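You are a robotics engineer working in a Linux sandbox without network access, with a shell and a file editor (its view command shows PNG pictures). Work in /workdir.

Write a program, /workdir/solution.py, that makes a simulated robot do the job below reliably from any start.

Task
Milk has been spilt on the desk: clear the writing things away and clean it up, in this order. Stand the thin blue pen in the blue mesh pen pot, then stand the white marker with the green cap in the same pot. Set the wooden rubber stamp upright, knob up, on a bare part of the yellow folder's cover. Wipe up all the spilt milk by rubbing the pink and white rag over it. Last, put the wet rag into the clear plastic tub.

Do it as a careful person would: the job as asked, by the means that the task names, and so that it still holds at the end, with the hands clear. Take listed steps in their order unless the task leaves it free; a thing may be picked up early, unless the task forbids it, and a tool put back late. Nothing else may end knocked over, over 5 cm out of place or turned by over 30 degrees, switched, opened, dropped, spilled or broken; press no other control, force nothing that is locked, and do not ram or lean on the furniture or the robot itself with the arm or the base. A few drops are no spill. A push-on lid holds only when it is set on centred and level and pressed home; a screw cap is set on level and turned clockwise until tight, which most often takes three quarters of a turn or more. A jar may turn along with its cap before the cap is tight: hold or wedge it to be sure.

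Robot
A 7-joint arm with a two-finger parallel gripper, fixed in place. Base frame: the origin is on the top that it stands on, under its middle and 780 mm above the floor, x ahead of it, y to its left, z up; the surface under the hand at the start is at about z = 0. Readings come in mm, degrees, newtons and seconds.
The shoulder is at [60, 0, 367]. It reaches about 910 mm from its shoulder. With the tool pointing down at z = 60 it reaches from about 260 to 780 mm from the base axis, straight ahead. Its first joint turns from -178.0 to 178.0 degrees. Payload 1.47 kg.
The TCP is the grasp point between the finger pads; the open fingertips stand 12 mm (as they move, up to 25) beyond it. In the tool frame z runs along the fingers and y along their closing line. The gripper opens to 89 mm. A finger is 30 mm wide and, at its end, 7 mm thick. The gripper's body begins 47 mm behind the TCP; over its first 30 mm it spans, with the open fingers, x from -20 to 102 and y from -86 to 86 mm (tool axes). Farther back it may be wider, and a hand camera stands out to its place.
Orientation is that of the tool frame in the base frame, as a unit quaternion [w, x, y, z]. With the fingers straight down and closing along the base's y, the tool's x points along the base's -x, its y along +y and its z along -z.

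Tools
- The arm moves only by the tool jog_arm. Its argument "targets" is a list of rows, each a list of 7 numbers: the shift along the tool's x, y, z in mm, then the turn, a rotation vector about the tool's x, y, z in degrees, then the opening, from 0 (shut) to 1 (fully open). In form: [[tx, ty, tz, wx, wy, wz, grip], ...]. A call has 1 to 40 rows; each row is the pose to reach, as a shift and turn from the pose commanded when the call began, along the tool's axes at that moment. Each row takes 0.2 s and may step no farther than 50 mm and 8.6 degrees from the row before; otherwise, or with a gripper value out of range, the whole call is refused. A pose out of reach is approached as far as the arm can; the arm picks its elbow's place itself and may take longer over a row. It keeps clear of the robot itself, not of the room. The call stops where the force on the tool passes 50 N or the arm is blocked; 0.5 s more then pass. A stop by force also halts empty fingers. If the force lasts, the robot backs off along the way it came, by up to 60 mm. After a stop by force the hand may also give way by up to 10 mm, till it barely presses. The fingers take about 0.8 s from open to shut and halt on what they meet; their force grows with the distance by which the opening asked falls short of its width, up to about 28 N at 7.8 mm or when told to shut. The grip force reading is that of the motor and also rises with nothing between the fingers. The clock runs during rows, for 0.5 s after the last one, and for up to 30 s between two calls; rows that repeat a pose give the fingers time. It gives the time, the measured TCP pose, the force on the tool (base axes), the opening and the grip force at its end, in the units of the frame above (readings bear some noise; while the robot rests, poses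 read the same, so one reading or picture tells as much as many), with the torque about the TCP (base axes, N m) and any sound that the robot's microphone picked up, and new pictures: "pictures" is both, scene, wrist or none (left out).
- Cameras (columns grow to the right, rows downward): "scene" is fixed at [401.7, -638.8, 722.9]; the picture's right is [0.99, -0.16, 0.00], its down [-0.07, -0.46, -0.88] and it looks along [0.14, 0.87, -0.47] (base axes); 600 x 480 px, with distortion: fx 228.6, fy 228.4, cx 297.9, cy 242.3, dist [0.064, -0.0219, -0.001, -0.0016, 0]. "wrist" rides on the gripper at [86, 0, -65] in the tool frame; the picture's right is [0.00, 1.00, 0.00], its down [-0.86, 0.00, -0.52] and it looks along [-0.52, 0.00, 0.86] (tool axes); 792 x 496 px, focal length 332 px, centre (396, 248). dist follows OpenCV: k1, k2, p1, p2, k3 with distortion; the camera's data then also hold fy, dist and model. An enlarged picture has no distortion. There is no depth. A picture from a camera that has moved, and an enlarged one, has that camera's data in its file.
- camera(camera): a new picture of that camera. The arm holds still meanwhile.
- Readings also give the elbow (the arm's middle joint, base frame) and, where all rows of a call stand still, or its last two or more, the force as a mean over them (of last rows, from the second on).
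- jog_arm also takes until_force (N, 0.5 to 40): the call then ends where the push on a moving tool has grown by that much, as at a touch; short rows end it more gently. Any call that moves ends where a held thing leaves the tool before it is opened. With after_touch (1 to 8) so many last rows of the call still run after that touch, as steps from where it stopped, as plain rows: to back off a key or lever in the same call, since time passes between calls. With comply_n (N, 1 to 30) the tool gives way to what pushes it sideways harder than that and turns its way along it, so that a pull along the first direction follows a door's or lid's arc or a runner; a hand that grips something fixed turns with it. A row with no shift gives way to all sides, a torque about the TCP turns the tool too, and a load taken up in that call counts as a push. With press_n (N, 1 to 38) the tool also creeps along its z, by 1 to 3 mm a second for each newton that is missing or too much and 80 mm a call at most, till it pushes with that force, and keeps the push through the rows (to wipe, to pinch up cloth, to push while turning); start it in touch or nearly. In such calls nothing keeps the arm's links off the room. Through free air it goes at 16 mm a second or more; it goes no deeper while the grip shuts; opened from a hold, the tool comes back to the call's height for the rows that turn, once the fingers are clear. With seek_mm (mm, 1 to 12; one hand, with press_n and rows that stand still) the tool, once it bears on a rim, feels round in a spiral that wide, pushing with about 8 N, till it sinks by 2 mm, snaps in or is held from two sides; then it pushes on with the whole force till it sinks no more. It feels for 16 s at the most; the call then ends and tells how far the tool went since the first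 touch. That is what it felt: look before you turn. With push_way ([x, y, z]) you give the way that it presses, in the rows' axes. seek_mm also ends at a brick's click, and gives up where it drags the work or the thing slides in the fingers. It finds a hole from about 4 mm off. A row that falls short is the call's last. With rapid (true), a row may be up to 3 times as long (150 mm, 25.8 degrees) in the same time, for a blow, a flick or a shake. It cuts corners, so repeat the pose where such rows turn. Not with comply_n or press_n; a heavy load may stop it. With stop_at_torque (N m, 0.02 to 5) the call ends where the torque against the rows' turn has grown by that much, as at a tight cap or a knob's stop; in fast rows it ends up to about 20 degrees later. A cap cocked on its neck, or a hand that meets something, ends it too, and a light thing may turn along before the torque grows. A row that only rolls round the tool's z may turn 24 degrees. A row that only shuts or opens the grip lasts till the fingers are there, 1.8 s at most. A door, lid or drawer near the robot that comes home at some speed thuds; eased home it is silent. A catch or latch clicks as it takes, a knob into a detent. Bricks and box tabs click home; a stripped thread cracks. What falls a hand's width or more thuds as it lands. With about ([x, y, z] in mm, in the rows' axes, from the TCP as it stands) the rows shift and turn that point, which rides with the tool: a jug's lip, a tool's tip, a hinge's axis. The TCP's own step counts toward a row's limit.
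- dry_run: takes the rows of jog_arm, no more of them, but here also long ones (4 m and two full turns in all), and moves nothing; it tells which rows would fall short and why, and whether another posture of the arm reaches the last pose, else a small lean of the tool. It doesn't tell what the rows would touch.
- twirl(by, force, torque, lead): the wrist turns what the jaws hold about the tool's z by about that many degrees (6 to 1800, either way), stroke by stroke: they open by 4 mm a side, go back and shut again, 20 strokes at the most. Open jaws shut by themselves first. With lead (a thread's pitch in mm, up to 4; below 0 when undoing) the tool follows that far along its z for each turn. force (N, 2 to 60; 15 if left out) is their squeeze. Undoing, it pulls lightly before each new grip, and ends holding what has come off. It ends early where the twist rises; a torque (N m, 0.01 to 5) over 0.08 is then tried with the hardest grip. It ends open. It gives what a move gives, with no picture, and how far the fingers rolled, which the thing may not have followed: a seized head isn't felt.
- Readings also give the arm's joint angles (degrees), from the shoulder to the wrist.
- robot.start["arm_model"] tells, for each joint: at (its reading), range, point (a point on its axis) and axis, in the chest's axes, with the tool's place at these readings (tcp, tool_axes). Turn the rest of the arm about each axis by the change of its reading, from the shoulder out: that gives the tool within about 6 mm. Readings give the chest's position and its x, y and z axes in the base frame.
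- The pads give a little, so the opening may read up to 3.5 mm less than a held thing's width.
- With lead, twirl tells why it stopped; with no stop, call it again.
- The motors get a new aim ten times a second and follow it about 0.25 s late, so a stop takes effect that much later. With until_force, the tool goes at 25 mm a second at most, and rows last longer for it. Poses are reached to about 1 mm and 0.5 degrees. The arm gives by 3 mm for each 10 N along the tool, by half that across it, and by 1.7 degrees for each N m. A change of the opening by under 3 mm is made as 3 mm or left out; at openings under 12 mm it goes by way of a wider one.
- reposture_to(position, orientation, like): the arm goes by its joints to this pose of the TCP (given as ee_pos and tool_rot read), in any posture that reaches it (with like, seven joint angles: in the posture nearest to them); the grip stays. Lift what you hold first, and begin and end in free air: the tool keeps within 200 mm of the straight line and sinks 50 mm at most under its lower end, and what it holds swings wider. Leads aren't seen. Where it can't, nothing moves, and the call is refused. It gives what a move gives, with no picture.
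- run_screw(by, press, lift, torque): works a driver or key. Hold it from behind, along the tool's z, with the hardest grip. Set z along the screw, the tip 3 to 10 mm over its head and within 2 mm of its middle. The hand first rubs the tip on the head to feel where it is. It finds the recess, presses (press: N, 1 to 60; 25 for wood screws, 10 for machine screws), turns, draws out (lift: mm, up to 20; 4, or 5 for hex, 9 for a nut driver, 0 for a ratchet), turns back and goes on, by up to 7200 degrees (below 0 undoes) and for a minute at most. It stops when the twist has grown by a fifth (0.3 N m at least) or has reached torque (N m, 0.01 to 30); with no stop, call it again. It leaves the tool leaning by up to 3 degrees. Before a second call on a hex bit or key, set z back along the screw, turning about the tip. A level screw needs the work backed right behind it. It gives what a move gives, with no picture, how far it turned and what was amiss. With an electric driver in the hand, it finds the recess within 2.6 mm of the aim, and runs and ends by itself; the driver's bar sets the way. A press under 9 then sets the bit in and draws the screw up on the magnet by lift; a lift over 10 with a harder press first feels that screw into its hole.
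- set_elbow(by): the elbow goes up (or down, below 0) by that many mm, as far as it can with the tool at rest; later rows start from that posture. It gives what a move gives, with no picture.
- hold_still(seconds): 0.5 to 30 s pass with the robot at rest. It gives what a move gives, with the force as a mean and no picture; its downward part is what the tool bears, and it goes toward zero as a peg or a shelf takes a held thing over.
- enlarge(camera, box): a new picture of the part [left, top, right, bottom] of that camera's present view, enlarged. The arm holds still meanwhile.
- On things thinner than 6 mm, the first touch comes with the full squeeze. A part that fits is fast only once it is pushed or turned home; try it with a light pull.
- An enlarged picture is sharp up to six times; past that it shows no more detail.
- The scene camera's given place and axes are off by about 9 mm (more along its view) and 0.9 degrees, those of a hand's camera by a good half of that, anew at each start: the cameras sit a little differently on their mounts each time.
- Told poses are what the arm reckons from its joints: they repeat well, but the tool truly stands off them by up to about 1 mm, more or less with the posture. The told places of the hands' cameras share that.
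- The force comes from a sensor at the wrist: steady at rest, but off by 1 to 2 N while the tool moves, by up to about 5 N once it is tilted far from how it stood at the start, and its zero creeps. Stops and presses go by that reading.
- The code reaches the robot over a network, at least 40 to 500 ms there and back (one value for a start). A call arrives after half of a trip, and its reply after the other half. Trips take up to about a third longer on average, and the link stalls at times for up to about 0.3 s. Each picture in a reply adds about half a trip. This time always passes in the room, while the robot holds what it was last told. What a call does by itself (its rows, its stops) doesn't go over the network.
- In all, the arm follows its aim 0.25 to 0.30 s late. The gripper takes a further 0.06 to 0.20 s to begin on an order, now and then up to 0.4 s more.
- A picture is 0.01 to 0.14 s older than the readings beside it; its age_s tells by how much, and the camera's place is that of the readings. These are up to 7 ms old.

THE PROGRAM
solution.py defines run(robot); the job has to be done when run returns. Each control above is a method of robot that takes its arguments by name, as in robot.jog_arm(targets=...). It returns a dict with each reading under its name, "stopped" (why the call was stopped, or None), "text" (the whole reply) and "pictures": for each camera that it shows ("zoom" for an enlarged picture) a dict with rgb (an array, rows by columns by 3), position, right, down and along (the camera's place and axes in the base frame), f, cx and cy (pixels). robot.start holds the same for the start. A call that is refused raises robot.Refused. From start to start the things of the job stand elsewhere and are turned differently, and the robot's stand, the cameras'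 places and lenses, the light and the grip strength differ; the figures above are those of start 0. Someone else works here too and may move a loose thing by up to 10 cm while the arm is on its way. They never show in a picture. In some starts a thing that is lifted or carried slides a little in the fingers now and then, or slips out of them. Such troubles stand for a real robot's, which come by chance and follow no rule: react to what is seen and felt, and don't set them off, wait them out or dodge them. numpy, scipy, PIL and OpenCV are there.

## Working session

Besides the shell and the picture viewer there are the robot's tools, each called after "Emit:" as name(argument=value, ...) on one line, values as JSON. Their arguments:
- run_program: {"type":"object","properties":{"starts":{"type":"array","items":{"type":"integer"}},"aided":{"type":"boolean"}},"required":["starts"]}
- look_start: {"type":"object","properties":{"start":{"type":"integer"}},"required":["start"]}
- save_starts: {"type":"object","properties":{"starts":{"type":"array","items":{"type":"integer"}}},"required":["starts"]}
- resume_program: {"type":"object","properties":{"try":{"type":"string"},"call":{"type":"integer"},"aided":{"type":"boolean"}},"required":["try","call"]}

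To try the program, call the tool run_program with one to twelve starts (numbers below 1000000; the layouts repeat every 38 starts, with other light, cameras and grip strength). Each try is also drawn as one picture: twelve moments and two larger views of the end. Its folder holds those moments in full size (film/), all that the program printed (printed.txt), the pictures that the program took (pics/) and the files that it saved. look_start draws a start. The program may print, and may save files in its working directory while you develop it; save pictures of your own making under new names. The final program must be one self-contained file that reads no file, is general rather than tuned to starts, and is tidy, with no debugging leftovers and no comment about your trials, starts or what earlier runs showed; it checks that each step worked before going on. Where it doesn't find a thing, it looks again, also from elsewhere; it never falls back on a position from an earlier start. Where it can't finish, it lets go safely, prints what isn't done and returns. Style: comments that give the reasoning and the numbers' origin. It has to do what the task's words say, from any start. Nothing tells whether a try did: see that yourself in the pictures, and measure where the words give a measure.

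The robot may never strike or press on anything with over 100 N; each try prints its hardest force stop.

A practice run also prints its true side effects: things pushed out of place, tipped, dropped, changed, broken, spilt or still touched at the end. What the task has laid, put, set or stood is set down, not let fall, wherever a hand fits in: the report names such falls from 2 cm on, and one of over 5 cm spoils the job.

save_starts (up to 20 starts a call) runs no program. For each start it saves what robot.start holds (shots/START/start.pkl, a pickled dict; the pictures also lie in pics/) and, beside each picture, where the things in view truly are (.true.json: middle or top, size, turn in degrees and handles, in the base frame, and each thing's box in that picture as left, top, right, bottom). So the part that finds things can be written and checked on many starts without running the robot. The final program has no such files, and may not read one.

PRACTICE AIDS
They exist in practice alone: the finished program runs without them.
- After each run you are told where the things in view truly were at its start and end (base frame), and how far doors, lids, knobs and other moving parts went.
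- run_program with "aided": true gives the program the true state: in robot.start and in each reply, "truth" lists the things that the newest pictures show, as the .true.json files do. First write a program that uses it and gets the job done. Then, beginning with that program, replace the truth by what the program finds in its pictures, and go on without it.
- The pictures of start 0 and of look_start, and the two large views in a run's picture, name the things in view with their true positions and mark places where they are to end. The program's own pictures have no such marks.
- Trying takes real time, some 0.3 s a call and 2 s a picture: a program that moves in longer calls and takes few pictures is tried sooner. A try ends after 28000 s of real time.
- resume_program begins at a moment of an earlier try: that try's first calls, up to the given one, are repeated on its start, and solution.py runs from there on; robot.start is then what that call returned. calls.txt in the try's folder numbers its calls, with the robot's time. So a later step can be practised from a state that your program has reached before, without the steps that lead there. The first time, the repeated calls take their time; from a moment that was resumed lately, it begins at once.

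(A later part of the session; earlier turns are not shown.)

```bash
cd /workdir && cat src/p1_geometry.py src/p2_arm.py
```

```text
"""Clears the writing things off a desk, wipes up spilt milk and puts the rag away.

Everything is found with the wrist camera, which is first calibrated on the pattern
of the desk cloth. Each grip and each put-down is picked from many candidate poses by
reach and by clearance, and each step is checked by eye or by touch before the next.
Units: mm, degrees and newtons, in the robot's base frame; the desk top is z = 0.
"""
import functools
import itertools
import math
from collections import namedtuple

import cv2
import numpy as np
from scipy import ndimage, optimize
from scipy.spatial.transform import Rotation


class Trouble(Exception):
    """An attempt went wrong in a way that a fresh look may mend."""


# ----------------------------------------------------------------------------------
# Vectors and solids. Functions take single values or arrays of them alike.
# ----------------------------------------------------------------------------------

UP = np.array([0.0, 0.0, 1.0])
Pose = namedtuple("Pose", "pos rot")


def length(v):
    return np.linalg.norm(v, axis=-1)


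def unit(v):
    v = np.asarray(v, float)
    return v / np.maximum(length(v), 1e-9)[..., None]


def dot(a, b):
    return (a * b).sum(-1, keepdims=True)


def level(v):
    """The horizontal part of a vector."""
    return np.asarray(v, float) * [1, 1, 0]


def at_height(point, z):
    return np.array([point[0], point[1], z], float)


def heading(degrees):
    a = np.radians(degrees)
    return np.stack([np.cos(a), np.sin(a), np.zeros_like(a)], -1)


def bearing(v):
    return np.degrees(np.arctan2(v[..., 1], v[..., 0]))


def turn(axis, degrees):
    """Matrices that turn about the axis by the angle."""
    vectors = unit(axis) * np.radians(degrees)[..., None]
    matrices = Rotation.from_rotvec(vectors.reshape(-1, 3)).as_matrix()
    return matrices.reshape(vectors.shape[:-1] + (3, 3))


def angle_about(a, b, axis):
    return np.degrees(np.arctan2(dot(np.cross(a, b), axis), dot(a, b)))[..., 0]


def angle_between(a, b):
    return np.degrees(np.arccos(np.clip(dot(unit(a), unit(b))[..., 0], -1, 1)))


def frame(z, y):
    """Axes (as columns) with this z and with y as near to the given one as can be."""
    z = unit(z)
    y = unit(y - dot(y, z) * z)
    return np.stack([np.cross(y, z), y, np.broadcast_to(z, y.shape)], -1)


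def apply(rot, v):
    return np.einsum("...ij,...j->...i", rot, v)


def combinations(*choices):
    """One flat array for each list of choices, together running through all mixes."""
    return [g.ravel() for g in np.meshgrid(*map(np.atleast_1d, choices), indexing="ij")]


def pick(poses, index):
    return Pose(poses.pos[index], poses.rot[index])


def shifted(pose, by):
    return Pose(pose.pos + by, pose.rot)


def compose(a, b):
    return Pose(a.pos + apply(a.rot, b.pos), a.rot @ b.rot)


def invert(pose):
    back = np.swapaxes(pose.rot, -1, -2)
    return Pose(-apply(back, pose.pos), back)


def between(a, b, shares):
    """Poses on the straight way from a to b, turning about one axis."""
    spin = Rotation.from_matrix(a.rot.T @ b.rot).as_rotvec()
    return Pose(a.pos + np.outer(shares, b.pos - a.pos),
                a.rot @ Rotation.from_rotvec(np.outer(shares, spin)).as_matrix())


def outside(excess):
    """Signed distance to a solid, from the distances beyond its pairs of faces."""
    return length(np.maximum(excess, 0)) + np.minimum(excess.max(-1), 0)


def block(centre, axes, half):
    return lambda p: outside(np.abs((p - centre) @ axes) - half)


def drum(centre, radius, top):
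    return lambda p: outside(np.stack([length(p[..., :2] - centre[:2]) - radius,
                                       p[..., 2] - top], -1))


def wall(outline, top):
    """A thin upright wall along the line where the function `outline` is zero."""
    return lambda p: outside(np.stack([np.abs(outline(p)) - 2, p[..., 2] - top], -1))


def rod(a, b, radius):
    def distance(p):
        share = np.clip(dot(p - a, b - a) / dot(b - a, b - a), 0, 1)
        return length(p - a - share * (b - a)) - radius
    return distance


# ----------------------------------------------------------------------------------
# The arm. Lengths are those of robot.start["arm_model"] turned back to its rest posture.
# ----------------------------------------------------------------------------------

SHOULDER = np.array([60.0, 0.0, 367.0])
UPPER_ARM = np.array([52.5, 0.0, 293.0])     # shoulder to elbow
FOREARM = np.array([77.5, 0.0, -342.5])      # elbow to wrist
WRIST_ASIDE, WRIST_BACK = 76.0, 247.0        # the wrist, seen from the TCP
JOINT_LOW = np.array([-175, -116, -175, -3, -175, -95, -175.0])
JOINT_HIGH = np.array([175, 118, 175, 181, 175, 178, 175.0])
FULL_OPENING = 88.8


def forward(joints):
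    """Tool poses and spheres round the arm's links, for rows of joint angles."""
    q = np.moveaxis(np.asarray(joints, float), -1, 0)
    sideways = np.array([0.0, 1.0, 0.0])
    upper = turn(UP, q[0]) @ turn(sideways, q[1]) @ turn(UP, q[2])
    fore = upper @ turn(sideways, q[3] - 180)
    hand = fore @ turn(-UP, q[4]) @ turn(sideways, q[5])
    elbow = SHOULDER + upper @ UPPER_ARM
    wrist = elbow + fore @ FOREARM
    tool = Pose(wrist + hand @ np.array([WRIST_ASIDE, 0, -WRIST_BACK]),
                hand @ turn(-UP, q[6]) * [1, -1, -1])
    # The wrist's motor stands out along the sixth axis; both sides are kept clear.
    motor, back = 55 * hand[..., 1], fore[..., 2]
    links = [wrist + motor, wrist - motor, wrist + 80 * back + motor, wrist + 80 * back - motor,
             wrist + 170 * back, wrist + 260 * back, elbow]
    return tool, np.stack(links, -2)


LINK_RADII = np.array([48, 48, 48, 48, 55, 65, 90.0])


def inverse(poses, side, swivel):
    """Joint angles for tool poses, with a flag for those that are truly reached.

    side is the sign of the sixth joint; swivel swings the elbow away from straight up.
    The wrist's place and the forearm's direction depend on each other, so both are iterated.
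    """
    upper, fore = length(UPPER_ARM), length(FOREARM)
    upper_bend = math.atan2(UPPER_ARM[0], UPPER_ARM[2])
    fore_bend = math.atan2(FOREARM[0], -FOREARM[2])
    fingers = poses.rot[..., 2]
    behind = poses.pos - WRIST_BACK * fingers - SHOULDER
    swivel, side = np.radians(swivel)[..., None], np.asarray(side)[..., None]
    aside = side * unit(behind - dot(behind, fingers) * fingers)
    for _ in range(16):
        span = behind - WRIST_ASIDE * aside
        reach = length(span)[..., None]
        out = span / reach
        up = unit(UP - out[..., 2:] * out)
        up = up * np.cos(swivel) + np.cross(out, up) * np.sin(swivel)
        at_wrist = fore_bend + np.arccos(np.clip(
            (fore ** 2 + reach ** 2 - upper ** 2) / (2 * fore * reach), -1, 1))
        fifth = np.cos(at_wrist) * out - np.sin(at_wrist) * up
        change = side * unit(fifth - dot(fifth, fingers) * fingers) - aside
        aside = unit(aside + 0.7 * change)
    at_shoulder = upper_bend + np.arccos(np.clip(
        (upper ** 2 + reach ** 2 - fore ** 2) / (2 * upper * reach), -1, 1))
    third = np.cos(at_shoulder) * out + np.sin(at_shoulder) * up
    fourth, sixth = np.cross(up, out), np.cross(aside, fingers)
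    second = unit(np.cross(UP, third))
    second = second * np.sign(dot(second, fourth))
    joints = np.stack([bearing(second) - 90, angle_about(UP, third, second),
                       angle_about(second, fourth, third),
                       np.degrees(at_shoulder + at_wrist)[..., 0],
                       angle_about(fourth, sixth, fifth), angle_about(fifth, fingers, sixth),
                       angle_about(aside, poses.rot[..., 0], fingers)], -1)
    joints[..., 0] = (joints[..., 0] + 180) % 360 - 180
    # The stretched arm spans 649 mm; 3 mm are kept so that the elbow never locks.
    reached = (length(change) < 0.02) & (reach[..., 0] < upper + fore - 3)
    reached &= ((joints > JOINT_LOW + 4) & (joints < JOINT_HIGH - 4)).all(-1)
    return joints, reached


def tracked(joints, poses):
    """The postures in which the robot goes on from these joint angles through the poses.

    It makes each step by turning its joints as little as it can. The poses' first axis
    counts the steps; along a second one lie several ways that are followed side by side.
    """
    nudges, postures = np.vstack([np.zeros(7), 0.01 * np.eye(7)]), []
    for pos, rot in zip(*poses):
        for _ in range(2):
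            tools = forward(joints[..., None, :] + nudges)[0]
            turning = np.degrees(np.cross(tools.rot, rot[..., None, :, :], axis=-2).sum(-1) / 2)
            miss = np.concatenate([pos[..., None, :] - tools.pos, 5 * turning], -1)    # 5 mm a degree
            slopes = (miss[..., :1, :] - miss[..., 1:, :]) / 0.01
            step = slopes @ np.linalg.solve(slopes.mT @ slopes + 0.05 * np.eye(6), miss[..., 0, :, None])
            joints = joints + np.clip(step[..., 0], -15, 15)
        postures.append(joints)
    return np.array(postures)


def strain(joints):
    """How awkward a posture is: a joint near its end, a straight wrist or elbow, leaning back."""
    room = np.minimum(joints - JOINT_LOW, JOINT_HIGH - joints)
    return ((np.maximum(25 - room, 0) / 15) ** 2).sum(-1) \
        + (np.maximum(25 - np.abs(joints[..., 5]), 0) / 12) ** 2 \
        + (np.maximum(50 - joints[..., 3], 0) / 12) ** 2 \
        + (np.maximum(-40 - joints[..., 1], 0) / 10) ** 2 \
        + (joints[..., 4] / 130) ** 4 + (joints[..., 0] / 110) ** 4


# ----------------------------------------------------------------------------------
# The hand, in tool axes. The stated sizes are filled out from pictures of it.
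# ----------------------------------------------------------------------------------

FINGER_WIDTH, FINGER_THICKNESS = 30.0, 7.0
CAMERA_PLACE = np.array([86.0, 0.0, -65.0])
CAMERA_AXES = frame([-0.517, 0.0, 0.856], np.array([-0.856, 0.0, -0.517]))
# Things are looked at 8 degrees above the picture's middle, where no finger hides them.
CAMERA_AIM = unit([-math.sin(math.radians(23)), 0.0, math.cos(math.radians(23))])


def fingertip(opening):
    """How far the tips stand beyond the TCP: they ride on 55 mm links (12 open, 25 shut)."""
    return math.sqrt(55 ** 2 - (opening / 2 - 9) ** 2) - 29.9


def tip_corners(opening):
    x, y = FINGER_WIDTH / 2, opening / 2 + FINGER_THICKNESS
    return np.stack(combinations([-x, x], [-y, y], fingertip(opening)), -1)


def tip_drop(rot, opening):
    """How far the lowest corner of a fingertip lies below the TCP."""
    return -(rot[..., 2, :] @ tip_corners(opening).T).min(-1)


def finger_spheres(opening):
    """Rows of x, y, z and radius that cover both fingers and their links."""
    y, z = opening / 2, fingertip(opening)
    link = math.asin((y - 9) / 55) + math.radians(21)
    one = [(x, y + 3.5, z - back, 4) for x in (-11, 0, 11) for back in (4, 13)]
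    one += [(x, y + 8, z - back, 8) for x in (-8, 8) for back in (27, 37, 47)]
    one += [(0, y + 18, z - 50, 9), (0, y + 26, z - 61, 10),
            (0, 35 + 48 * math.sin(link), -91 + 48 * math.cos(link), 10)]
    one = np.array(one, float)
    return np.vstack([one, one * [1, -1, 1, 1]])


BODY_SPHERES = np.array(
    [(x, y, -56, 9) for x in (-11, 11) for y in (-40, -14, 14, 40)]
    + [(0, y, -80, 25) for y in (-26, 0, 26)] + [(0, y, -113, 37) for y in (-15, 15)]
    + [(-39, y, z, 14) for y in (-7, 7) for z in (-80, -102)]    # box on the back
    + [(0, -45, -140, 11)]                                   # cable socket
    + [(0, 0, z, 46) for z in (-155, -195, -235, -265)]      # flange and last link
    + [(94, 0, -78, 23), (65, 0, -100, 10)], float)          # camera and its stalk


def finger_outlines(tool, opening):
    """For each finger, the corners of a hull round it, in the base frame."""
    y, z = opening / 2, fingertip(opening)
    corners = np.array([(x, y + out, z - back) for x in (-16.5, 16.5) for out, back in
                        ((-1.5, -1.5), (9, -1.5), (-1.5, 60), (19, 40))]
                       + [(0, y + 36, z - 60), (0, y - 5, z - 75)])
    return [tool.pos + corners * [1, side, 1] @ tool.rot.T for side in (1, -1)]


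def arm_outlines(tool, joints):
    """The same for the hand's body, its camera, and each link down to the stand."""
    body = np.column_stack([tool.pos + BODY_SPHERES[:, :3] @ tool.rot.T, BODY_SPHERES[:, 3]])
    links = np.column_stack([forward([joints])[1][0], LINK_RADII])
    shoulder, foot = [*SHOULDER, 85], [*at_height(SHOULDER, 100), 64]
    ways = unit(np.stack(combinations(*[[-1, 0, 1]] * 3), -1))
    return [(part[:, None, :3] + part[:, None, 3:] * ways).reshape(-1, 3) for part in map(np.array, (
        body[:-2], body[-2:], [body[-3], *links[:2]], links, [links[-1], shoulder], [shoulder, foot]))]


def gap(solids, centres, radii):
    """The least distance from each set of spheres to the solids."""
    return np.min([(solid(centres) - radii).min(-1) for solid in solids], 0)


def gap_at(solids, poses, spheres):
    """The same for spheres that ride with each of the poses."""
    centres = poses.pos[..., None, :] + spheres[:, :3] @ np.swapaxes(poses.rot, -1, -2)
    return gap(solids, centres, spheres[:, 3])


def desk(p):
    return p[..., 2]


def hand_gap(solids, poses, opening):
    """Clearance of the hand; only the fingers may come down to the desk."""
    return np.minimum(gap_at(solids, poses, finger_spheres(opening)),
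                      gap_at(solids + [desk], poses, BODY_SPHERES))


def link_gap(solids, postures, poses, elbow=27):
    """Clearance of the links in postures that are meant for the poses; -1 where they fall short.

    The fourth joint has to read more than `elbow`; at 23 degrees the arm is fully stretched.
    """
    tools, links = forward(postures)
    reached = (length(tools.pos - poses.pos) < 2) & (postures[..., 3] > elbow) \
        & ((postures > JOINT_LOW) & (postures < JOINT_HIGH)).all(-1)
    return np.where(reached, gap(solids + [desk], links, LINK_RADII), -1)


def tightness(clearance, wanted=14.0, least=0.0):
    """The cost of a clearance: none from the wanted one on, endless below the least."""
    return np.where(clearance < least, np.inf,
                    8 * (np.maximum(wanted - clearance, 0) / wanted) ** 2)


def best_postures(stations, solids, near, swing, forfeit):
    """For each candidate, the easiest posture that passes through all its stations.

    stations is a list of pose arrays of one length. Returns the cost and the joint angles
    at the first station; a joint that must turn by `swing` from the angles `near` costs 1.
    A later station may be left out at the cost `forfeit`.
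    """
    side, swivel = (c[:, None] for c in combinations([1, -1], [0.0, -25, 25, -50, 50]))
    cost, first = (swivel / 40) ** 2, None
    for poses in stations:
        joints, reached = inverse(poses, side, swivel)
        links = forward(joints[reached])[1] if reached.any() else np.zeros((0, 7, 3))
        extra = np.full(reached.shape, np.inf)
        extra[reached] = strain(joints[reached]) \
            + tightness(gap(solids + [desk], links, LINK_RADII), 30)
        if first is None:
            first = joints
        else:      # the wrist must not have to pass a joint's end between two stations
            extra[np.abs(joints - first)[..., 4:].max(-1) > 110] = np.inf
            extra = np.minimum(extra, forfeit)
        cost = cost + extra / len(stations)
    cost = cost + (np.abs(first - near).max(-1) / swing) ** 2
    best, each = cost.argmin(0), np.arange(cost.shape[1])
    return cost[best, each], first[best, each]


Option = namedtuple("Option", "cost index joints")


def rank(cost, stations, solids, near, swing=170, forfeit=np.inf, shortlist=250):
    """The candidates that the arm can do, cheapest first, taken in batches by their own cost."""
    order = np.argsort(cost, kind="stable")
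    order = order[np.isfinite(cost[order])]
    options = []
    for begin in range(0, len(order), shortlist):
        batch = order[begin:begin + shortlist]
        if options and cost[batch[0]] > options[0].cost - 0.5:
            break
        extra, joints = best_postures([pick(s, batch) for s in stations], solids, near, swing, forfeit)
        options += [Option(cost[i] + e, i, q) for i, e, q in zip(batch, extra, joints) if e < np.inf]
        options.sort(key=lambda option: option.cost)
    return options


# ----------------------------------------------------------------------------------
# Moving the arm
# ----------------------------------------------------------------------------------

# The robot's own stand, measured in wrist pictures: a raised plate on a round foot,
# the arm's column, and a pole behind it.
STAND = [block(np.array([0.0, 53.0, 82.0]), np.eye(3), np.array([135.0, 176.0, 16.0])),
         drum(np.zeros(3), 115, 70), drum(SHOULDER, 64, 112), drum(SHOULDER, 55, 300),
         drum(np.array([-104.0, 179.0]), 35, 1200)]
NO_LOAD = np.zeros((0, 4))
GIVE = 0.3      # mm for each newton, as stated for the arm


class Arm:
    """The robot's tools, spoken to in base-frame poses and in millimetres of opening."""

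    def __init__(self, robot):
        self.robot = robot
        self.reply = robot.start
        self.opening = FULL_OPENING      # as last asked
        self.load = NO_LOAD              # spheres round the held thing, in tool axes
        self.limp = False                # whether they hang straight down instead
        self.idle_force = 0.0            # what the sensor last read upward in free air

    @property
    def pose(self):
        w, x, y, z = self.reply["tool_rot"]
        return Pose(np.array(self.reply["ee_pos"], float),
                    Rotation.from_quat([x, y, z, w]).as_matrix())

    @property
    def joints(self):
        return np.array(self.reply["joint angles"], float)

    @property
    def width(self):
        return self.reply["gripper_width"]

    def waypoints(self, path, step, step_angle=7.0):
        """Poses along straight lines from here through the path, at most a step apart."""
        legs = []
        for a, b in zip([self.pose, *path], path):
            angle = math.degrees(Rotation.from_matrix(a.rot.T @ b.rot).magnitude())
            count = max(1, math.ceil(max(length(b.pos - a.pos) / step, angle / step_angle)))
            legs.append(between(a, b, np.arange(1, count + 1) / count))
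        return Pose(*map(np.concatenate, zip(*legs)))

    def rows(self, origin, poses):
        local = compose(invert(origin), poses)
        return np.column_stack([local.pos, Rotation.from_matrix(local.rot).as_rotvec(degrees=True),
                                np.full(len(local.pos), self.opening / FULL_OPENING)]).tolist()

    def follow(self, *path, speed=170, **options):
        """Moves through the poses; tells whether nothing stopped it. A row lasts 0.2 s."""
        origin, poses = self.pose, self.waypoints(path, 0.2 * speed)
        for begin in range(0, len(poses.pos), 40):
            part = pick(poses, slice(begin, begin + 40))
            self.reply = self.robot.jog_arm(targets=self.rows(origin, part), **options)
            if self.reply["stopped"]:
                return False
            origin = pick(part, -1)
        return True

    def go(self, *path, **options):
        """Like follow, where any stop is unexpected."""
        if not self.follow(*path, **options):
            raise Trouble("the arm was stopped: " + self.reply["stopped"])

    def can_follow(self, path, solids, room):
        """Whether the arm gets through the poses, keeping its links so far from everything."""
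        poses = self.waypoints(path, 25)
        if link_gap(solids, tracked(self.joints, poses), poses).min() < room:
            return False
        rows = self.rows(self.pose, self.waypoints(path, 80, 20))
        return "would fall short" not in self.robot.dry_run(targets=rows)

    def touch_down(self, pose, beyond):
        """Sinks to the pose, or a little beyond, until the tool or its load bears on something.

        The last millimetres go at 5 mm/s, since a stop takes effect 0.25 s late. Then the tool
        rises again by as much as it has been bent. Returns how far above the pose it ends.
        """
        self.idle_force = self.rest()[2]
        if self.follow(shifted(pose, 4 * UP), speed=25, until_force=5):
            self.follow(shifted(pose, -beyond * UP), speed=5, until_force=3.5)
        push = self.rest()[2] - self.idle_force
        if push > 2:
            self.follow(shifted(self.pose, GIVE * (push - 0.5) * UP))
        return self.pose.pos[2] - pose.pos[2]

    def wipe(self, poses, solids):
        """Slides the tips through the poses at their present height, pressing down with 6 N."""
        for begin in range(0, len(poses.pos), 18):
            part, here = pick(poses, slice(begin, begin + 18)), self.pose
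            heights = here.pos[2] - tip_drop(here.rot, 0.0) + tip_drop(part.rot, 0.0)
            path = [Pose(at_height(pos, z), rot) for pos, rot, z in zip(*part, heights)]
            if not self.can_follow(path, solids, 3):
                raise Trouble("the arm would come too near to something while wiping")
            self.go(*path, speed=125, press_n=max(6 + self.idle_force, 1.0),
                    push_way=(-UP @ here.rot).tolist())

    def set_jaws(self, opening):
        self.opening = min(opening, FULL_OPENING)
        self.reply = self.robot.jog_arm(targets=[[0] * 6 + [self.opening / FULL_OPENING]])

    def rest(self, seconds=0.5):
        """Waits, and gives the mean force on the tool."""
        self.reply = self.robot.hold_still(seconds=seconds)
        return np.array(self.reply["ft_force"], float)

    def clearance(self, poses, solids):
        """For each pose, the least distance of the hand and its load from the solids and the desk."""
        solids = solids + [desk]
        clearance = gap_at(solids, poses, np.vstack([finger_spheres(self.width), BODY_SPHERES]))
        if len(self.load):
            riding = Pose(poses.pos, np.eye(3)) if self.limp else poses
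            clearance = np.minimum(clearance, gap_at(solids, riding, self.load))
        return clearance

    def way_gap(self, postures, solids):
        """The least clearance of arm, hand and load as the joints go through the postures."""
        poses, links = forward(np.vstack([np.linspace(a, b, 16)
                                          for a, b in zip(postures, postures[1:])]))
        return min(*self.clearance(poses, solids), *gap(solids + [desk], links, LINK_RADII))

    def travel(self, goal, solids):
        """Goes to a posture by the joints; tells whether there was a way.

        Where need be, the shoulder lifts the hand over things, or the upper arm leans forward,
        away from the pole, while the elbow lifts the hand.
        """
        start, ways = self.joints, [[self.joints, goal]]
        for size, (shoulder, elbow) in itertools.product((8, 16, 26, 38), ((-1, 0), (1, -1.3))):
            detour = size * np.array([0, shoulder, 0, elbow, 0, 0, 0])
            ways += [[start, start + share * (goal - start) + detour, goal]
                     for share in (0.5, 0.25, 0.75)]
            ways += [[start, start + detour, goal + detour, goal]]
        enough = min(30, self.way_gap([start, start], solids), self.way_gap([goal, goal], solids))
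        best, best_gap = None, min(enough, 4) - 2
        for way in ways:
            clearance = self.way_gap(way, solids)
            if clearance > best_gap + (0 if best is None else 4):
                best, best_gap = way, clearance
            if best_gap > enough - 4:
                break
        return best is not None and all(map(self.take_posture, best[1:]))

    def take_posture(self, joints):
        """One reposture_to call; False where the robot refuses it."""
        pose = pick(forward([joints])[0], 0)
        x, y, z, w = Rotation.from_matrix(pose.rot).as_quat().tolist()
        try:
            self.reply = self.robot.reposture_to(position=pose.pos.tolist(),
                                                 orientation=[w, x, y, z], like=joints.tolist())
        except self.robot.Refused:
            return False
        if self.reply["stopped"]:
            raise Trouble("the arm was stopped: " + self.reply["stopped"])
        return True

    def carry(self, plan, rise, solids):
        """Takes the load to `rise` over a plan's pose along straight lines, which keep it over the desk.

        It goes no higher than it must to pass everything by 18 mm. Where the arm can't follow
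        such lines and then come down, it goes by the joints. Tells whether there was a way.
        """
        start, goal = self.pose, shifted(plan.pose, rise * UP)
        enough = min(18, self.clearance(start, solids), self.clearance(goal, solids)) - 2
        for height in max(start.pos[2], goal.pos[2]) + np.arange(0, 160, 25):
            path = [Pose(at_height(end.pos, height), end.rot) for end in (start, goal)] + [goal]
            if self.clearance(self.waypoints(path, 12), solids).min() >= enough:
                if not self.can_follow(path + [plan.pose], solids, 15):
                    break
                self.go(*path)
                return True
        return self.travel(plan.joints, solids)
```

```bash
cd /workdir && cat src/p3_view.py src/p4_find.py
```

```text
# ----------------------------------------------------------------------------------
# Pictures
# ----------------------------------------------------------------------------------

def lookup(image, pixels):
    """The image's values at these (column, row) places; 0 outside it."""
    flat = pixels.reshape(-1, 2).astype(np.float32)
    if not len(flat):
        return np.zeros(pixels.shape[:-1] + image.shape[2:], image.dtype)
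    # cv2.remap wants a map of two dimensions, each below 32767.
    padded = np.resize(flat, (math.ceil(len(flat) / 1024), 1024, 2))
    values = cv2.remap(image, padded, None, cv2.INTER_LINEAR).reshape((-1,) + image.shape[2:])
    return values[:len(flat)].reshape(pixels.shape[:-1] + image.shape[2:])


def blur(image, sigma):
    return cv2.GaussianBlur(image, (0, 0), sigma)


class Chart:
    """A square grid laid over the desk, for redrawing pictures as seen from straight above."""

    def __init__(self, centre, half, step):
        self.step = step
        self.corner = level(centre) - [half, half, 0]
        ticks = np.arange(0, 2 * half + step / 2, step)
        x, y = np.meshgrid(ticks, ticks)
        self.points = self.corner + np.stack([x, y, np.zeros_like(x)], -1)

    def point(self, column, row):
        return self.corner + self.step * np.stack([column, row, np.zeros_like(row)], -1)

    def cell(self, points):
        return (points - self.corner)[..., :2] / self.step

    def disc(self, diameter):
        size = 2 * round(diameter / self.step / 2) + 1
        return cv2.getStructuringElement(cv2.MORPH_ELLIPSE, (size, size))

    def grown(self, mask, by):
        """The mask with its outline moved outward by so many mm; inward, if below 0."""
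        change = cv2.dilate if by > 0 else cv2.erode
        return change(mask.astype(np.uint8), self.disc(2 * abs(by))) > 0

    def opened(self, mask, radius):
        return self.grown(self.grown(mask, -radius), radius)

    def closed(self, mask, radius):
        return self.grown(self.grown(mask, radius), -radius)

    def hull(self, mask):
        corners = cv2.convexHull(np.argwhere(mask)[:, ::-1].astype(np.int32))
        return cv2.fillConvexPoly(np.zeros(mask.shape, np.uint8), corners, 1) > 0

    def swept(self, path, radius):
        """The cells within a radius of the line through these points."""
        cells = np.round(self.cell(path)).astype(np.int32)
        return self.grown(cv2.polylines(np.zeros(self.points.shape[:2], np.uint8), [cells], False, 1),
                          radius)

    def area(self, mask):
        return mask.sum() * self.step ** 2

    def depth(self, mask):
        """How far each cell lies inside the mask."""
        return ndimage.distance_transform_edt(mask) * self.step


def ramp(x, zero, one):
    """0 at the first limit and 1 at the second, level beyond both."""
    return np.clip((x - zero) / (one - zero), 0, 1)


# How far a pixel has each colour, from red = log(R/G) and yellow = log(G/B), both 0 on the
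# white paper, and light, which is 0 on the brighter parts of the picture. Measured (red,
# yellow): pen and pot (-0.27, -0.38), cap (-0.6, 0.64), folder (0.32, 1.45), wood (0.3, 0.57),
# tub (0.11, 0.03), milk (-0.01, 0.07), the rag's pink (0.5, -0.15) and white (0.04, 0.12),
# the desk cloth's cream (0.12, 0.28), brown (0.35, 0.3) and orange (0.26, 0.62).
COLOURS = {
    "blue": lambda red, yellow, light: ramp(yellow, -0.02, -0.26) * ramp(red, 0.05, -0.08),
    "green": lambda red, yellow, light: ramp(red, -0.15, -0.45) * ramp(yellow, 0.05, 0.25),
    "yellow": lambda red, yellow, light: (ramp(yellow - 2 * red, 0.3, 0.5) * ramp(yellow, 0.7, 0.95)
                                          * ramp(red, 0.02, 0.12)),
    "wood": lambda red, yellow, light: (ramp(yellow, 0.33, 0.45) * ramp(yellow - 2 * red, 0.42, 0.26)
                                        * ramp(red, 0.16, 0.22)),
    "lilac": lambda red, yellow, light: (ramp(yellow - red, 0.1, -0.04) * ramp(yellow, 0.24, 0.08)
                                         * ramp(red, 0.04, 0.08) * ramp(red, 0.33, 0.22)),
    "pink": lambda red, yellow, light: (ramp(red, 0.2, 0.35) * ramp(yellow, 0.08, -0.02)
                                        * ramp(light, -1.3, -0.9)),
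    "white": lambda red, yellow, light: (ramp(np.abs(red), 0.13, 0.07) * ramp(yellow, 0.23, 0.16)
                                         * ramp(yellow, -0.14, -0.06) * ramp(light, -1.1, -0.7)),
    "milky": lambda red, yellow, light: (ramp(yellow, 0.19, 0.14) * ramp(yellow, -0.12, -0.06)
                                         * ramp(red, 0.25, 0.2) * ramp(light, -1.6, -1.2)),
    "dark": lambda red, yellow, light: (ramp(np.abs(red), 0.2, 0.1) * ramp(np.abs(yellow), 0.3, 0.18)
                                        * ramp(light, -0.5, -0.85)),
    "smooth": lambda red, yellow, light: ramp(blur(np.abs(light - blur(light, 3)), 3), 0.045, 0.02),
    "cloth": lambda red, yellow, light: ramp(red, 0.04, 0.09) * ramp(yellow, 0.14, 0.22),
}


class View:
    """One picture with its camera. Hidden lists the robot's parts that may block its sight."""

    def __init__(self, picture, hidden):
        self.rgb = np.asarray(picture["rgb"], np.uint8)
        self.focal, self.middle = picture["f"], np.array([picture["cx"], picture["cy"]])
        self.told_axes = np.stack([picture[k] for k in ("right", "down", "along")], -1)
        self.told_place = np.array(picture["position"], float)
        self.hidden = hidden
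        self.correct(np.zeros(6), np.zeros(2))

    def correct(self, mount, cast):
        """Sets the camera's mounting error (shift, and turn in degrees) and its colour cast."""
        self.place = self.told_place + self.told_axes @ mount[:3]
        self.axes = self.told_axes @ Rotation.from_rotvec(mount[3:], degrees=True).as_matrix()
        self.mount, self.cast, self.maps = mount, cast, {}

    def pixel(self, points):
        local = (points - self.place) @ self.axes
        return self.middle - 0.5 + self.focal * local[..., :2] / np.maximum(local[..., 2:], 1.0)

    def ray(self, pixels):
        local = (np.asarray(pixels, float) + 0.5 - self.middle) / self.focal
        return np.concatenate([local, np.ones_like(local[..., :1])], -1) @ self.axes.T

    def on_plane(self, pixels, z=0.0):
        rays = self.ray(pixels)
        return self.place + rays * (z - self.place[2]) / np.minimum(rays[..., 2:], -1e-3)

    def sample(self, image, points):
        return lookup(image, self.pixel(points))

    def logs(self):
        """log(R/G), log(G/B) and the log of the brightness; a slight blur tames the grain."""
        logs = np.log(blur(self.rgb.astype(np.float32), 0.7) + 2)
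        return np.dstack([logs[..., 0] - logs[..., 1], logs[..., 1] - logs[..., 2], logs.mean(2)])

    def colour(self, name):
        """A map of how far each pixel has the colour; black pixels have none but "dark"."""
        if name not in self.maps:
            red, yellow, light = np.moveaxis(self.logs, -1, 0)
            share = COLOURS[name](red - self.cast[0], yellow - self.cast[1],
                                  light - np.percentile(light[::4, ::4], 90))
            if name != "dark":
                share = share * ramp(self.rgb.max(2), 18.0, 34.0)
            self.maps[name] = (share * self.clear).astype(np.float32)
        return self.maps[name]

    def mark_raised_wood(self, others):
        """Adds the colour "raised wood": wood where other views show something else on the desk.

        The cloth's orange has the stamp's colour, but it lies flat and so looks alike from all sides.
        """
        rows, columns = np.mgrid[0.5:self.rgb.shape[0]:2, 0.5:self.rgb.shape[1]:2]
        pixels = np.dstack([columns, rows])
        spots, own, clear = self.on_plane(pixels), lookup(self.logs, pixels), lookup(self.clear, pixels)
        least, total, count = np.ones_like(clear), 0.03, 0.1      # unseen spots get 0.3
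        for other in others:
            if length(other.place - self.place) > 60:
                both = (clear * other.sample(other.clear, spots) > 0.99).astype(np.float32)
                change = (own - other.sample(other.logs, spots)) * both[..., None]
                change[..., :2] -= (self.cast - other.cast) * both[..., None]
                # Exposure and the arm's soft shadow change the brightness of wide areas.
                change[..., 2] -= blur(change[..., 2], 14) / (blur(both, 14) + 1e-3)
                unlike = ramp(blur(length(blur(change, 0.8)), 1.0), 0.07, 0.18)
                least = np.where(both > 0, np.minimum(least, unlike), least)
                total, count = total + both * unlike, count + both
        # The least misses where the stamp overlaps itself; the mean also marks what it hides.
        raised = ((np.minimum(least, total / count) + total / count) / 2).astype(np.float32)
        self.maps["raised wood"] = self.colour("wood") * cv2.resize(raised, self.rgb.shape[1::-1])

    @property
    def clear(self):
        """1 where the picture shows the room, 0 where the robot is."""
        if "clear" not in self.maps:
            self.maps["clear"] = mask = np.ones(self.rgb.shape[:2], np.float32)
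            for corners in self.hidden:
                pixels = np.round(np.clip(self.pixel(corners), -2e4, 2e4)).astype(np.int32)
                cv2.fillConvexPoly(mask, cv2.convexHull(pixels), 0.0)
        return self.maps["clear"]


def matched_pixels(first, second, chart):
    """Pixels of two views that show the same spots, matched in their redrawn top views."""
    greys, seen = [], True
    for view in (first, second):
        grey = np.log(view.sample(view.rgb.astype(np.float32).mean(2), chart.points) + 8)
        # Taking out the local mean makes the match blind to shadows and exposure.
        grey = blur(grey, 1.0) - blur(grey, 12)
        greys.append(np.clip(128 + 200 * grey, 0, 255).astype(np.uint8))
        seen = seen & (view.sample(view.clear, chart.points) > 0.99)
    seen = cv2.erode(seen.astype(np.uint8), chart.disc(50))
    corners = cv2.goodFeaturesToTrack(greys[0], 250, 0.08, 10, mask=seen, blockSize=9)
    if corners is None:
        return np.zeros((0, 2)), np.zeros((0, 2))
    flow = dict(winSize=(21, 21), maxLevel=3)
    there, found, misfit = cv2.calcOpticalFlowPyrLK(greys[0], greys[1], corners, None, **flow)
    back = cv2.calcOpticalFlowPyrLK(greys[1], greys[0], there, None, **flow)[0]
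    good = ((found > 0) & (misfit < 14) & (length(back - corners) < 0.4))[:, 0]
    return (first.pixel(chart.point(*corners[good, 0].T)),
            second.pixel(chart.point(*there[good, 0].T)))


def calibrate(views, pairs, chart, doubt):
    """The mounting error of the views' camera: it makes the pairs agree on the desk's pattern.

    doubt is its stated size (mm, degrees), which holds the fit where matches are few.
    Also returns how many matches agree.
    """
    matches = [(a, b, *matched_pixels(a, b, chart)) for a, b in pairs]

    def misfit(mount):
        for view in views:
            view.correct(mount, view.cast)
        errors = [(a.on_plane(in_a) - b.on_plane(in_b))[:, :2].ravel() for a, b, in_a, in_b in matches]
        return np.concatenate(errors + [mount / np.repeat(doubt, 3)])

    mount = views[0].mount
    # Matches on things above the desk disagree; a narrowing robust loss drops them.
    for scale in (8.0, 3.0, 1.2, 0.5):
        mount = optimize.least_squares(misfit, mount, loss="cauchy", f_scale=scale,
                                       x_scale=[1, 1, 1, 0.1, 0.1, 0.1], max_nfev=25).x
    return mount, int((np.abs(misfit(mount)) < 1).sum() / 2)


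def cast_between(views, known, points):
    """The colour cast of the views' camera, from spots that views of a known cast show as well."""
    changes = []
    for a, b in itertools.product(views, known):
        both = points[a.sample(a.clear, points) * b.sample(b.clear, points) > 0.99]
        changes.append((a.sample(a.logs, both) - b.sample(b.logs, both))[:, :2] + b.cast)
    return np.median(np.vstack(changes + [np.zeros((1, 2))]), 0)


# ----------------------------------------------------------------------------------
# Finding things. A rigid thing is a set of coloured edges; its pose is the one at which
# the pictures show each colour inside its edge and not outside. Sizes are from pictures.
# ----------------------------------------------------------------------------------

# A faint edge may have its own colour on both sides; there any step in the picture counts.
Edge = namedtuple("Edge", "colour weight inside outside faint", defaults=[False])
Fit = namedtuple("Fit", "pose score")


def edge(colour, weight, points, outward, depths, faint=False):
    """Pairs of probes astride an outline; mixed depths give both a wide and a sharp optimum."""
    depth = np.resize(np.array(depths, float), points.shape[-2])[:, None]
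    return Edge(colour, weight, points - depth * outward, points + depth * outward, faint)


def circle(count):
    return heading(np.arange(count) * 360 / count)


def yaws(step, span=360):
    return turn(UP, np.arange(0.0, span, step))


def oblong(half_x, half_y, count):
    """Points along the straight parts of a rectangle's four sides, and their outward normals."""
    normals = np.repeat(circle(4), count, 0)
    along = np.cross(UP, normals) * np.tile(np.linspace(-0.75, 0.75, count), 4)[:, None]
    return (normals + along) * [half_x, half_y, 0], normals


class Stick:
    """A pen or marker. Its z runs from the end that should stand uppermost to the other one."""
    sure = 0.55                          # the least score that is taken for a sighting
    slants, best_slant = np.arange(40, 101, 10), 58      # between the fingers and its lower end
    rise = 118.0                         # it comes down from 20 mm over the pot's rim

    def __init__(self, name, half, radius, bands, holds, pot_allowance):
        self.name, self.half, self.radius = name, half, radius
        self.pot_allowance = pot_allowance      # makes up for the contrast that is lost in the pot
        self.bands = bands      # colour, from, to, weight
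        self.holds = holds      # place along z, and its cost: near an end, for the pot is deep
        self.colour, begin, end, _ = bands[0]
        self.coloured = np.linspace(begin + 20, end - 20, 3)
        self.spheres = np.array([(0, 0, z, radius)
                                 for z in np.linspace(radius - half, half - radius, 15)])

    def ends(self, pose):
        """Both ends, the lower one first."""
        reach = self.half * pose.rot[:, 2] * math.copysign(1, pose.rot[2, 2])
        return pose.pos - reach, pose.pos + reach

    def solid(self, pose):
        return rod(*self.ends(pose), self.radius + 1)

    def edges(self, eye):
        front = unit(level(eye))[:, None]
        side = np.cross(UP, front)
        for colour, begin, end, weight in self.bands:
            count = max(2, round((end - begin) / 8))
            middle = np.linspace(begin + 3, end - 3, count).repeat(2)[:, None] * UP
            outward = side * np.resize([1, -1], 2 * count)[:, None]
            yield edge(colour, 0.75 * weight, middle + self.radius * outward, outward,
                       [2, 2, 3.5, 3.5])
            ends = np.tile([begin, end], 3)[:, None] * UP + 0.8 * self.radius * front
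            yield edge(colour, 0.25 * weight, ends, np.tile([-1, 1], 3)[:, None] * UP,
                       [1.5, 1.5, 3, 3, 6, 6])


class Pot:
    """The mesh is nearly clear; its solid floor and its rim show."""
    name, sure = "pot", 0.42
    radius, height, floor = 40.0, 98.0, 2.0

    def solid(self, pose):
        return wall(lambda p: length(level(p - pose.pos)) - self.radius + 1, self.height)

    def edges(self, eye):
        outward = circle(24)
        yield edge("blue", 0.4, self.radius * outward + self.floor * UP, outward, [3, 6, 12])
        rim = (self.radius - 1) * outward + (self.height - 3) * UP
        across = unit(np.cross(np.cross(UP, outward), eye[:, None] - rim))
        yield Edge("blue", 0.6, rim, rim + np.resize([5, 7, -6], 24)[:, None] * across)


class Tub:
    """Its long side is its x. The floor shows best; the rim where no wall lies behind it."""
    name, sure = "tub", 0.38
    half, height = np.array([80.0, 55.0]), 60.0

    def beyond_rim(self, pose, points):
        return outside(np.abs((points - pose.pos) @ pose.rot[:, :2]) - self.half)

    def solid(self, pose):
        return wall(lambda p: self.beyond_rim(pose, p) + 2, self.height)

    def edges(self, eye):
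        floor, outward = oblong(*(self.half - 6), 8)
        yield edge("lilac", 0.6, floor, outward, [3, 6, 12, 20])
        rim = oblong(*self.half, 8)[0] + self.height * UP
        facing = dot(eye[:, None] - rim, outward - 0.1 * UP) > 0
        yield edge("lilac", 0.4, np.where(facing, floor, rim), outward, [2, 4, 8])


class Folder:
    """The yellow cover, on a sloping stack. Its x is its long side; x and y lead off the robot."""
    name, half = "folder", np.array([175.0, 124.5])

    def solid(self, pose):
        # The blue folders under it stand out by up to 50 mm toward the robot.
        return block(pose.pos + pose.rot @ [3, -25, -28], pose.rot, np.array([182, 150, 30]))


class Stamp:
    """Its origin is the middle of its sole, its x the sole's long side. It is held by its knob."""
    name, sure = "stamp", 0.5
    half, knob, radius = np.array([31.0, 16.0, 10.5]), 62.0, 15.5
    holds, slants, best_slant, rise = [(knob, 0)], np.arange(0, 71, 10), 30, 40.0
    spheres = np.array([(0, 0, knob, radius)] + [(x, y, 10, 10) for x in (-22, 0, 22) for y in (-7, 7)])

    def solid(self, pose):
        body = block(pose.pos + self.half[2] * pose.rot[:, 2], pose.rot, self.half)
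        handle = rod(pose.pos, pose.pos + self.knob * pose.rot[:, 2], self.radius + 1)
        return lambda p: np.minimum(body(p), handle(p))

    def edges(self, eye):
        """On the cloth's orange it shows by a fine outline alone, round a knob without pattern."""
        towards, knob = unit(eye - self.knob * UP), self.knob * UP
        outward = circle(20) @ frame(towards, np.cross(towards, UP + 1e-3)).mT
        yield edge("wood", 0.45, knob + self.radius * outward, outward, [1.3], faint=True)
        yield edge("wood", -0.25, knob + 0.6 * self.radius * outward, outward, [1.3], faint=True)
        yield edge("raised wood", 0.1, knob + self.radius * outward, outward, [3, 7])
        # The block's outline is made of two of the four rounded edges along each axis.
        axes, signs, shares = combinations(range(3), [1, -1], [-0.7, 0, 0.7])
        along = np.eye(3)[axes]
        outward = signs[:, None] * unit(np.cross(along, eye[:, None]))
        rim = (np.sign(outward) + shares[:, None] * along + UP) * (self.half - 1.6)
        yield edge("wood", 0.25, rim, outward, [1.3], faint=True)
        core = np.vstack([knob + 10 * circle(8), np.outer([25, 35, 45, 53, 61, 70], UP),
                          np.stack(combinations([-24, -10, 10, 24], [-9, 9], 16), -1)])
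        yield Edge("raised wood", 0.3, core, None)


class Rag:
    """A pinched fold holds the fingers 3.6 mm apart; the rest hangs 145 mm below their tips."""
    name, radius, rise = "rag", 1.0, 185.0
    spheres = np.array([(0, 0, -80, 45), (0, 0, -125, 45.0)])
    hull = np.vstack([radius * circle(8) + z * UP for radius, z in ((22, 8), (60, -70), (60, -155))])


PEN = Stick("pen", 71, 4.8, [("blue", -62, 20, 0.65), ("dark", 20, 53, 0.35)],
            [(-52, 0), (-45, 0.4), (-36, 1.5), (42, 2.5), (34, 3.5)], 0.13)
MARKER = Stick("marker", 68, 9, [("green", -68, -20, 0.55), ("white", -20, 61, 0.35),
                                 ("green", 61, 68, 0.1)],
               [(-52, 0), (-45, 0.4), (-37, 1.5), (52, 1), (45, 1.4), (37, 2.5)], 0.27)
POT, TUB, FOLDER, STAMP, RAG = Pot(), Tub(), Folder(), Stamp(), Rag()
RIGID = (POT, TUB, PEN, MARKER, STAMP)      # the pot first: the sticks are also sought in it


def contrast(view, part, inside, outside):
    """How clearly the view shows an edge at each pair of probes, and whether it shows them."""
    colour, seen = lookup(view.colour(part.colour), inside), lookup(view.clear, inside)
    if outside is None:
        return colour, seen
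    seen = seen * lookup(view.clear, outside)
    if part.faint:
        step = ramp(length(lookup(view.logs, inside) - lookup(view.logs, outside)), 0.04, 0.2)
        return step * (0.3 + 0.7 * colour), seen
    return colour - lookup(view.colour(part.colour), outside), seen


def appraise(thing, poses, views):
    """For each pose, the mean contrast across the thing's edges (1 at best), and its sight.

    The sight is the number of whole views that the probes in view add up to.
    """
    sums, counts, weights = {}, {}, {}
    for view in views:
        for i, part in enumerate(thing.edges(apply(poses.rot.mT, view.place - poses.pos))):
            pixels = [None if probes is None else view.pixel(poses.pos[:, None] + probes @ poses.rot.mT)
                      for probes in (part.inside, part.outside)]
            values, seen = contrast(view, part, *pixels)
            sums[i] = sums.get(i, 0) + (values * seen).mean(1)
            counts[i] = counts.get(i, 0) + seen.mean(1)
            weights[i] = part.weight
    # What few of the views show, or only in part, doesn't count in full.
    enough = np.interp(len(views), [1, 2, 7], [0.6, 0.8, 2.5])
    return (sum(weights[i] * sums[i] / np.maximum(counts[i], enough) for i in sums),
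            np.mean(list(counts.values()), 0))


def score(thing, poses, views):
    return appraise(thing, poses, views)[0]


def freedoms(shifts, turns):
    """The ways in which a fit may move a thing: rows of a shift and a turn, each a first step."""
    return np.array([[*s, 0, 0, 0] for s in shifts] + [[0, 0, 0, *t] for t in turns], float)


SLIDING = freedoms(4 * np.eye(3)[:2], [6 * UP])
FLOATING = freedoms(4 * np.eye(3), 4 * np.eye(3))


def fit(thing, starts, views, ways, keep=8):
    """Cross-entropy search: a cloud of poses round each good start draws in on its best sixth."""
    poses = pick(starts, np.argsort(-score(thing, starts, views))[:keep])
    random, count, size = np.random.default_rng(0), len(poses.pos), 18 * len(ways)
    mean, cloud = np.zeros((count, 1, len(ways))), np.tile(np.eye(len(ways)), (count, 1, 1))

    def moved(steps):
        moves = steps @ ways
        turns = turn(moves[..., 3:], length(moves[..., 3:]))
        return Pose((poses.pos[:, None] + moves[..., :3]).reshape(-1, 3),
                    (turns @ poses.rot[:, None]).reshape(-1, 3, 3))

    for rounds in range(3 * len(ways)):
        steps = random.normal(size=(len(mean), size, len(ways))) @ np.linalg.cholesky(cloud).mT
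        scores = score(thing, moved(mean + steps), views).reshape(-1, size)
        best = np.take_along_axis(steps, np.argsort(-scores)[:, :size // 6, None], 1)
        mean = mean + best.mean(1, keepdims=True)
        cloud = 0.4 * cloud + 0.6 * best.mT @ best / (size // 6)
        if rounds == 3:      # by now the two best clouds have shown themselves
            left = np.argsort(-scores.max(1))[:2]
            poses, mean, cloud = pick(poses, left), mean[left], cloud[left]
    scores = score(thing, moved(mean), views)
    return Fit(pick(moved(mean), scores.argmax()), scores.max())


def fit_in_pot(stick, pot, views):
    """The likeliest of all the ways in which a stick can stand in the pot.

    The pen's blue is lost against the pot's, so a stroke of its colour also counts where it is
    darker than both its sides. A view counts as far as it shows the stick from the side.
    """
    disc = (35 - stick.radius) * np.vstack([k / 4 * circle(max(6 * k, 1)) for k in range(5)])
    mouth = np.vstack([disc[:37], (37 - stick.radius) * circle(60)]) + (POT.height - 2) * UP
    foot, top, sign = combinations(range(len(disc)), range(len(mouth)), [1, -1])
    upward = unit(mouth[top] - disc[foot])
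    poses = Pose(pot.pos + disc[foot] + 3 * UP + stick.half * upward,
                 frame(sign[:, None] * upward, np.array([0, 1.0, 0])))
    scores, axes = stick.pot_allowance, poses.rot[:, None, :, 2]
    for colour, begin, end, _ in stick.bands:
        middle = poses.pos[:, None] + np.arange(begin + 4, end, 8.0)[:, None] * axes
        total, sight = 0, 0
        for view in views:
            side, pixels = np.cross(axes, unit(view.place - middle)), view.pixel(middle)
            across = view.pixel(middle + stick.radius * unit(side)) - pixels
            maps = np.dstack([view.colour(colour), view.logs[..., 2]])
            left, right, *inner = (lookup(maps, pixels + k * across) for k in (-1.55, 1.55, -0.5, 0.5))
            share, light = np.moveaxis(np.mean(inner, 0), -1, 0)
            steps = [np.maximum(share - beside[..., 0], share * ramp(beside[..., 1] - light, 0, 0.25))
                     for beside in (left, right)]
            seen = lookup(view.clear, pixels) * ramp(length(side), 0.1, 0.45)
            total, sight = total + (np.minimum(*steps) * seen).mean(1), sight + seen.mean(1)
        scores = scores + total / np.maximum(sight, 1.3) / len(stick.bands)
    return Fit(pick(poses, scores.argmax()), scores.max())


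def overlay(views, colour, points):
    """How far the views that see these points agree that they have the colour."""
    total = sum(view.sample(view.colour(colour), points) for view in views)
    return total / np.maximum(sum(view.sample(view.clear, points) for view in views), 1)


def peaks(chart, values, size, count):
    """The places of the strongest patches of about this size."""
    values = blur(values, size / chart.step / 3)
    rows, columns = np.nonzero((values >= cv2.dilate(values, chart.disc(size))) & (values > 0.05))
    best = np.argsort(-values[rows, columns])[:count]
    return chart.point(columns[best], rows[best])


def patches(mask):
    """The connected parts of a mask, largest first."""
    labels, count = ndimage.label(mask)
    return [labels == i + 1 for i in np.argsort(-np.bincount(labels.ravel())[1:])[:min(count, 12)]]


def spread(points, rots, anchors=0):
    """Poses of all these orientations that bring a place along the thing's z to each point."""
    point, rot, anchor = combinations(np.arange(len(points)), np.arange(len(rots)), anchors)
    return Pose(points[point] - anchor[:, None] * rots[rot, :, 2], rots[rot])
```

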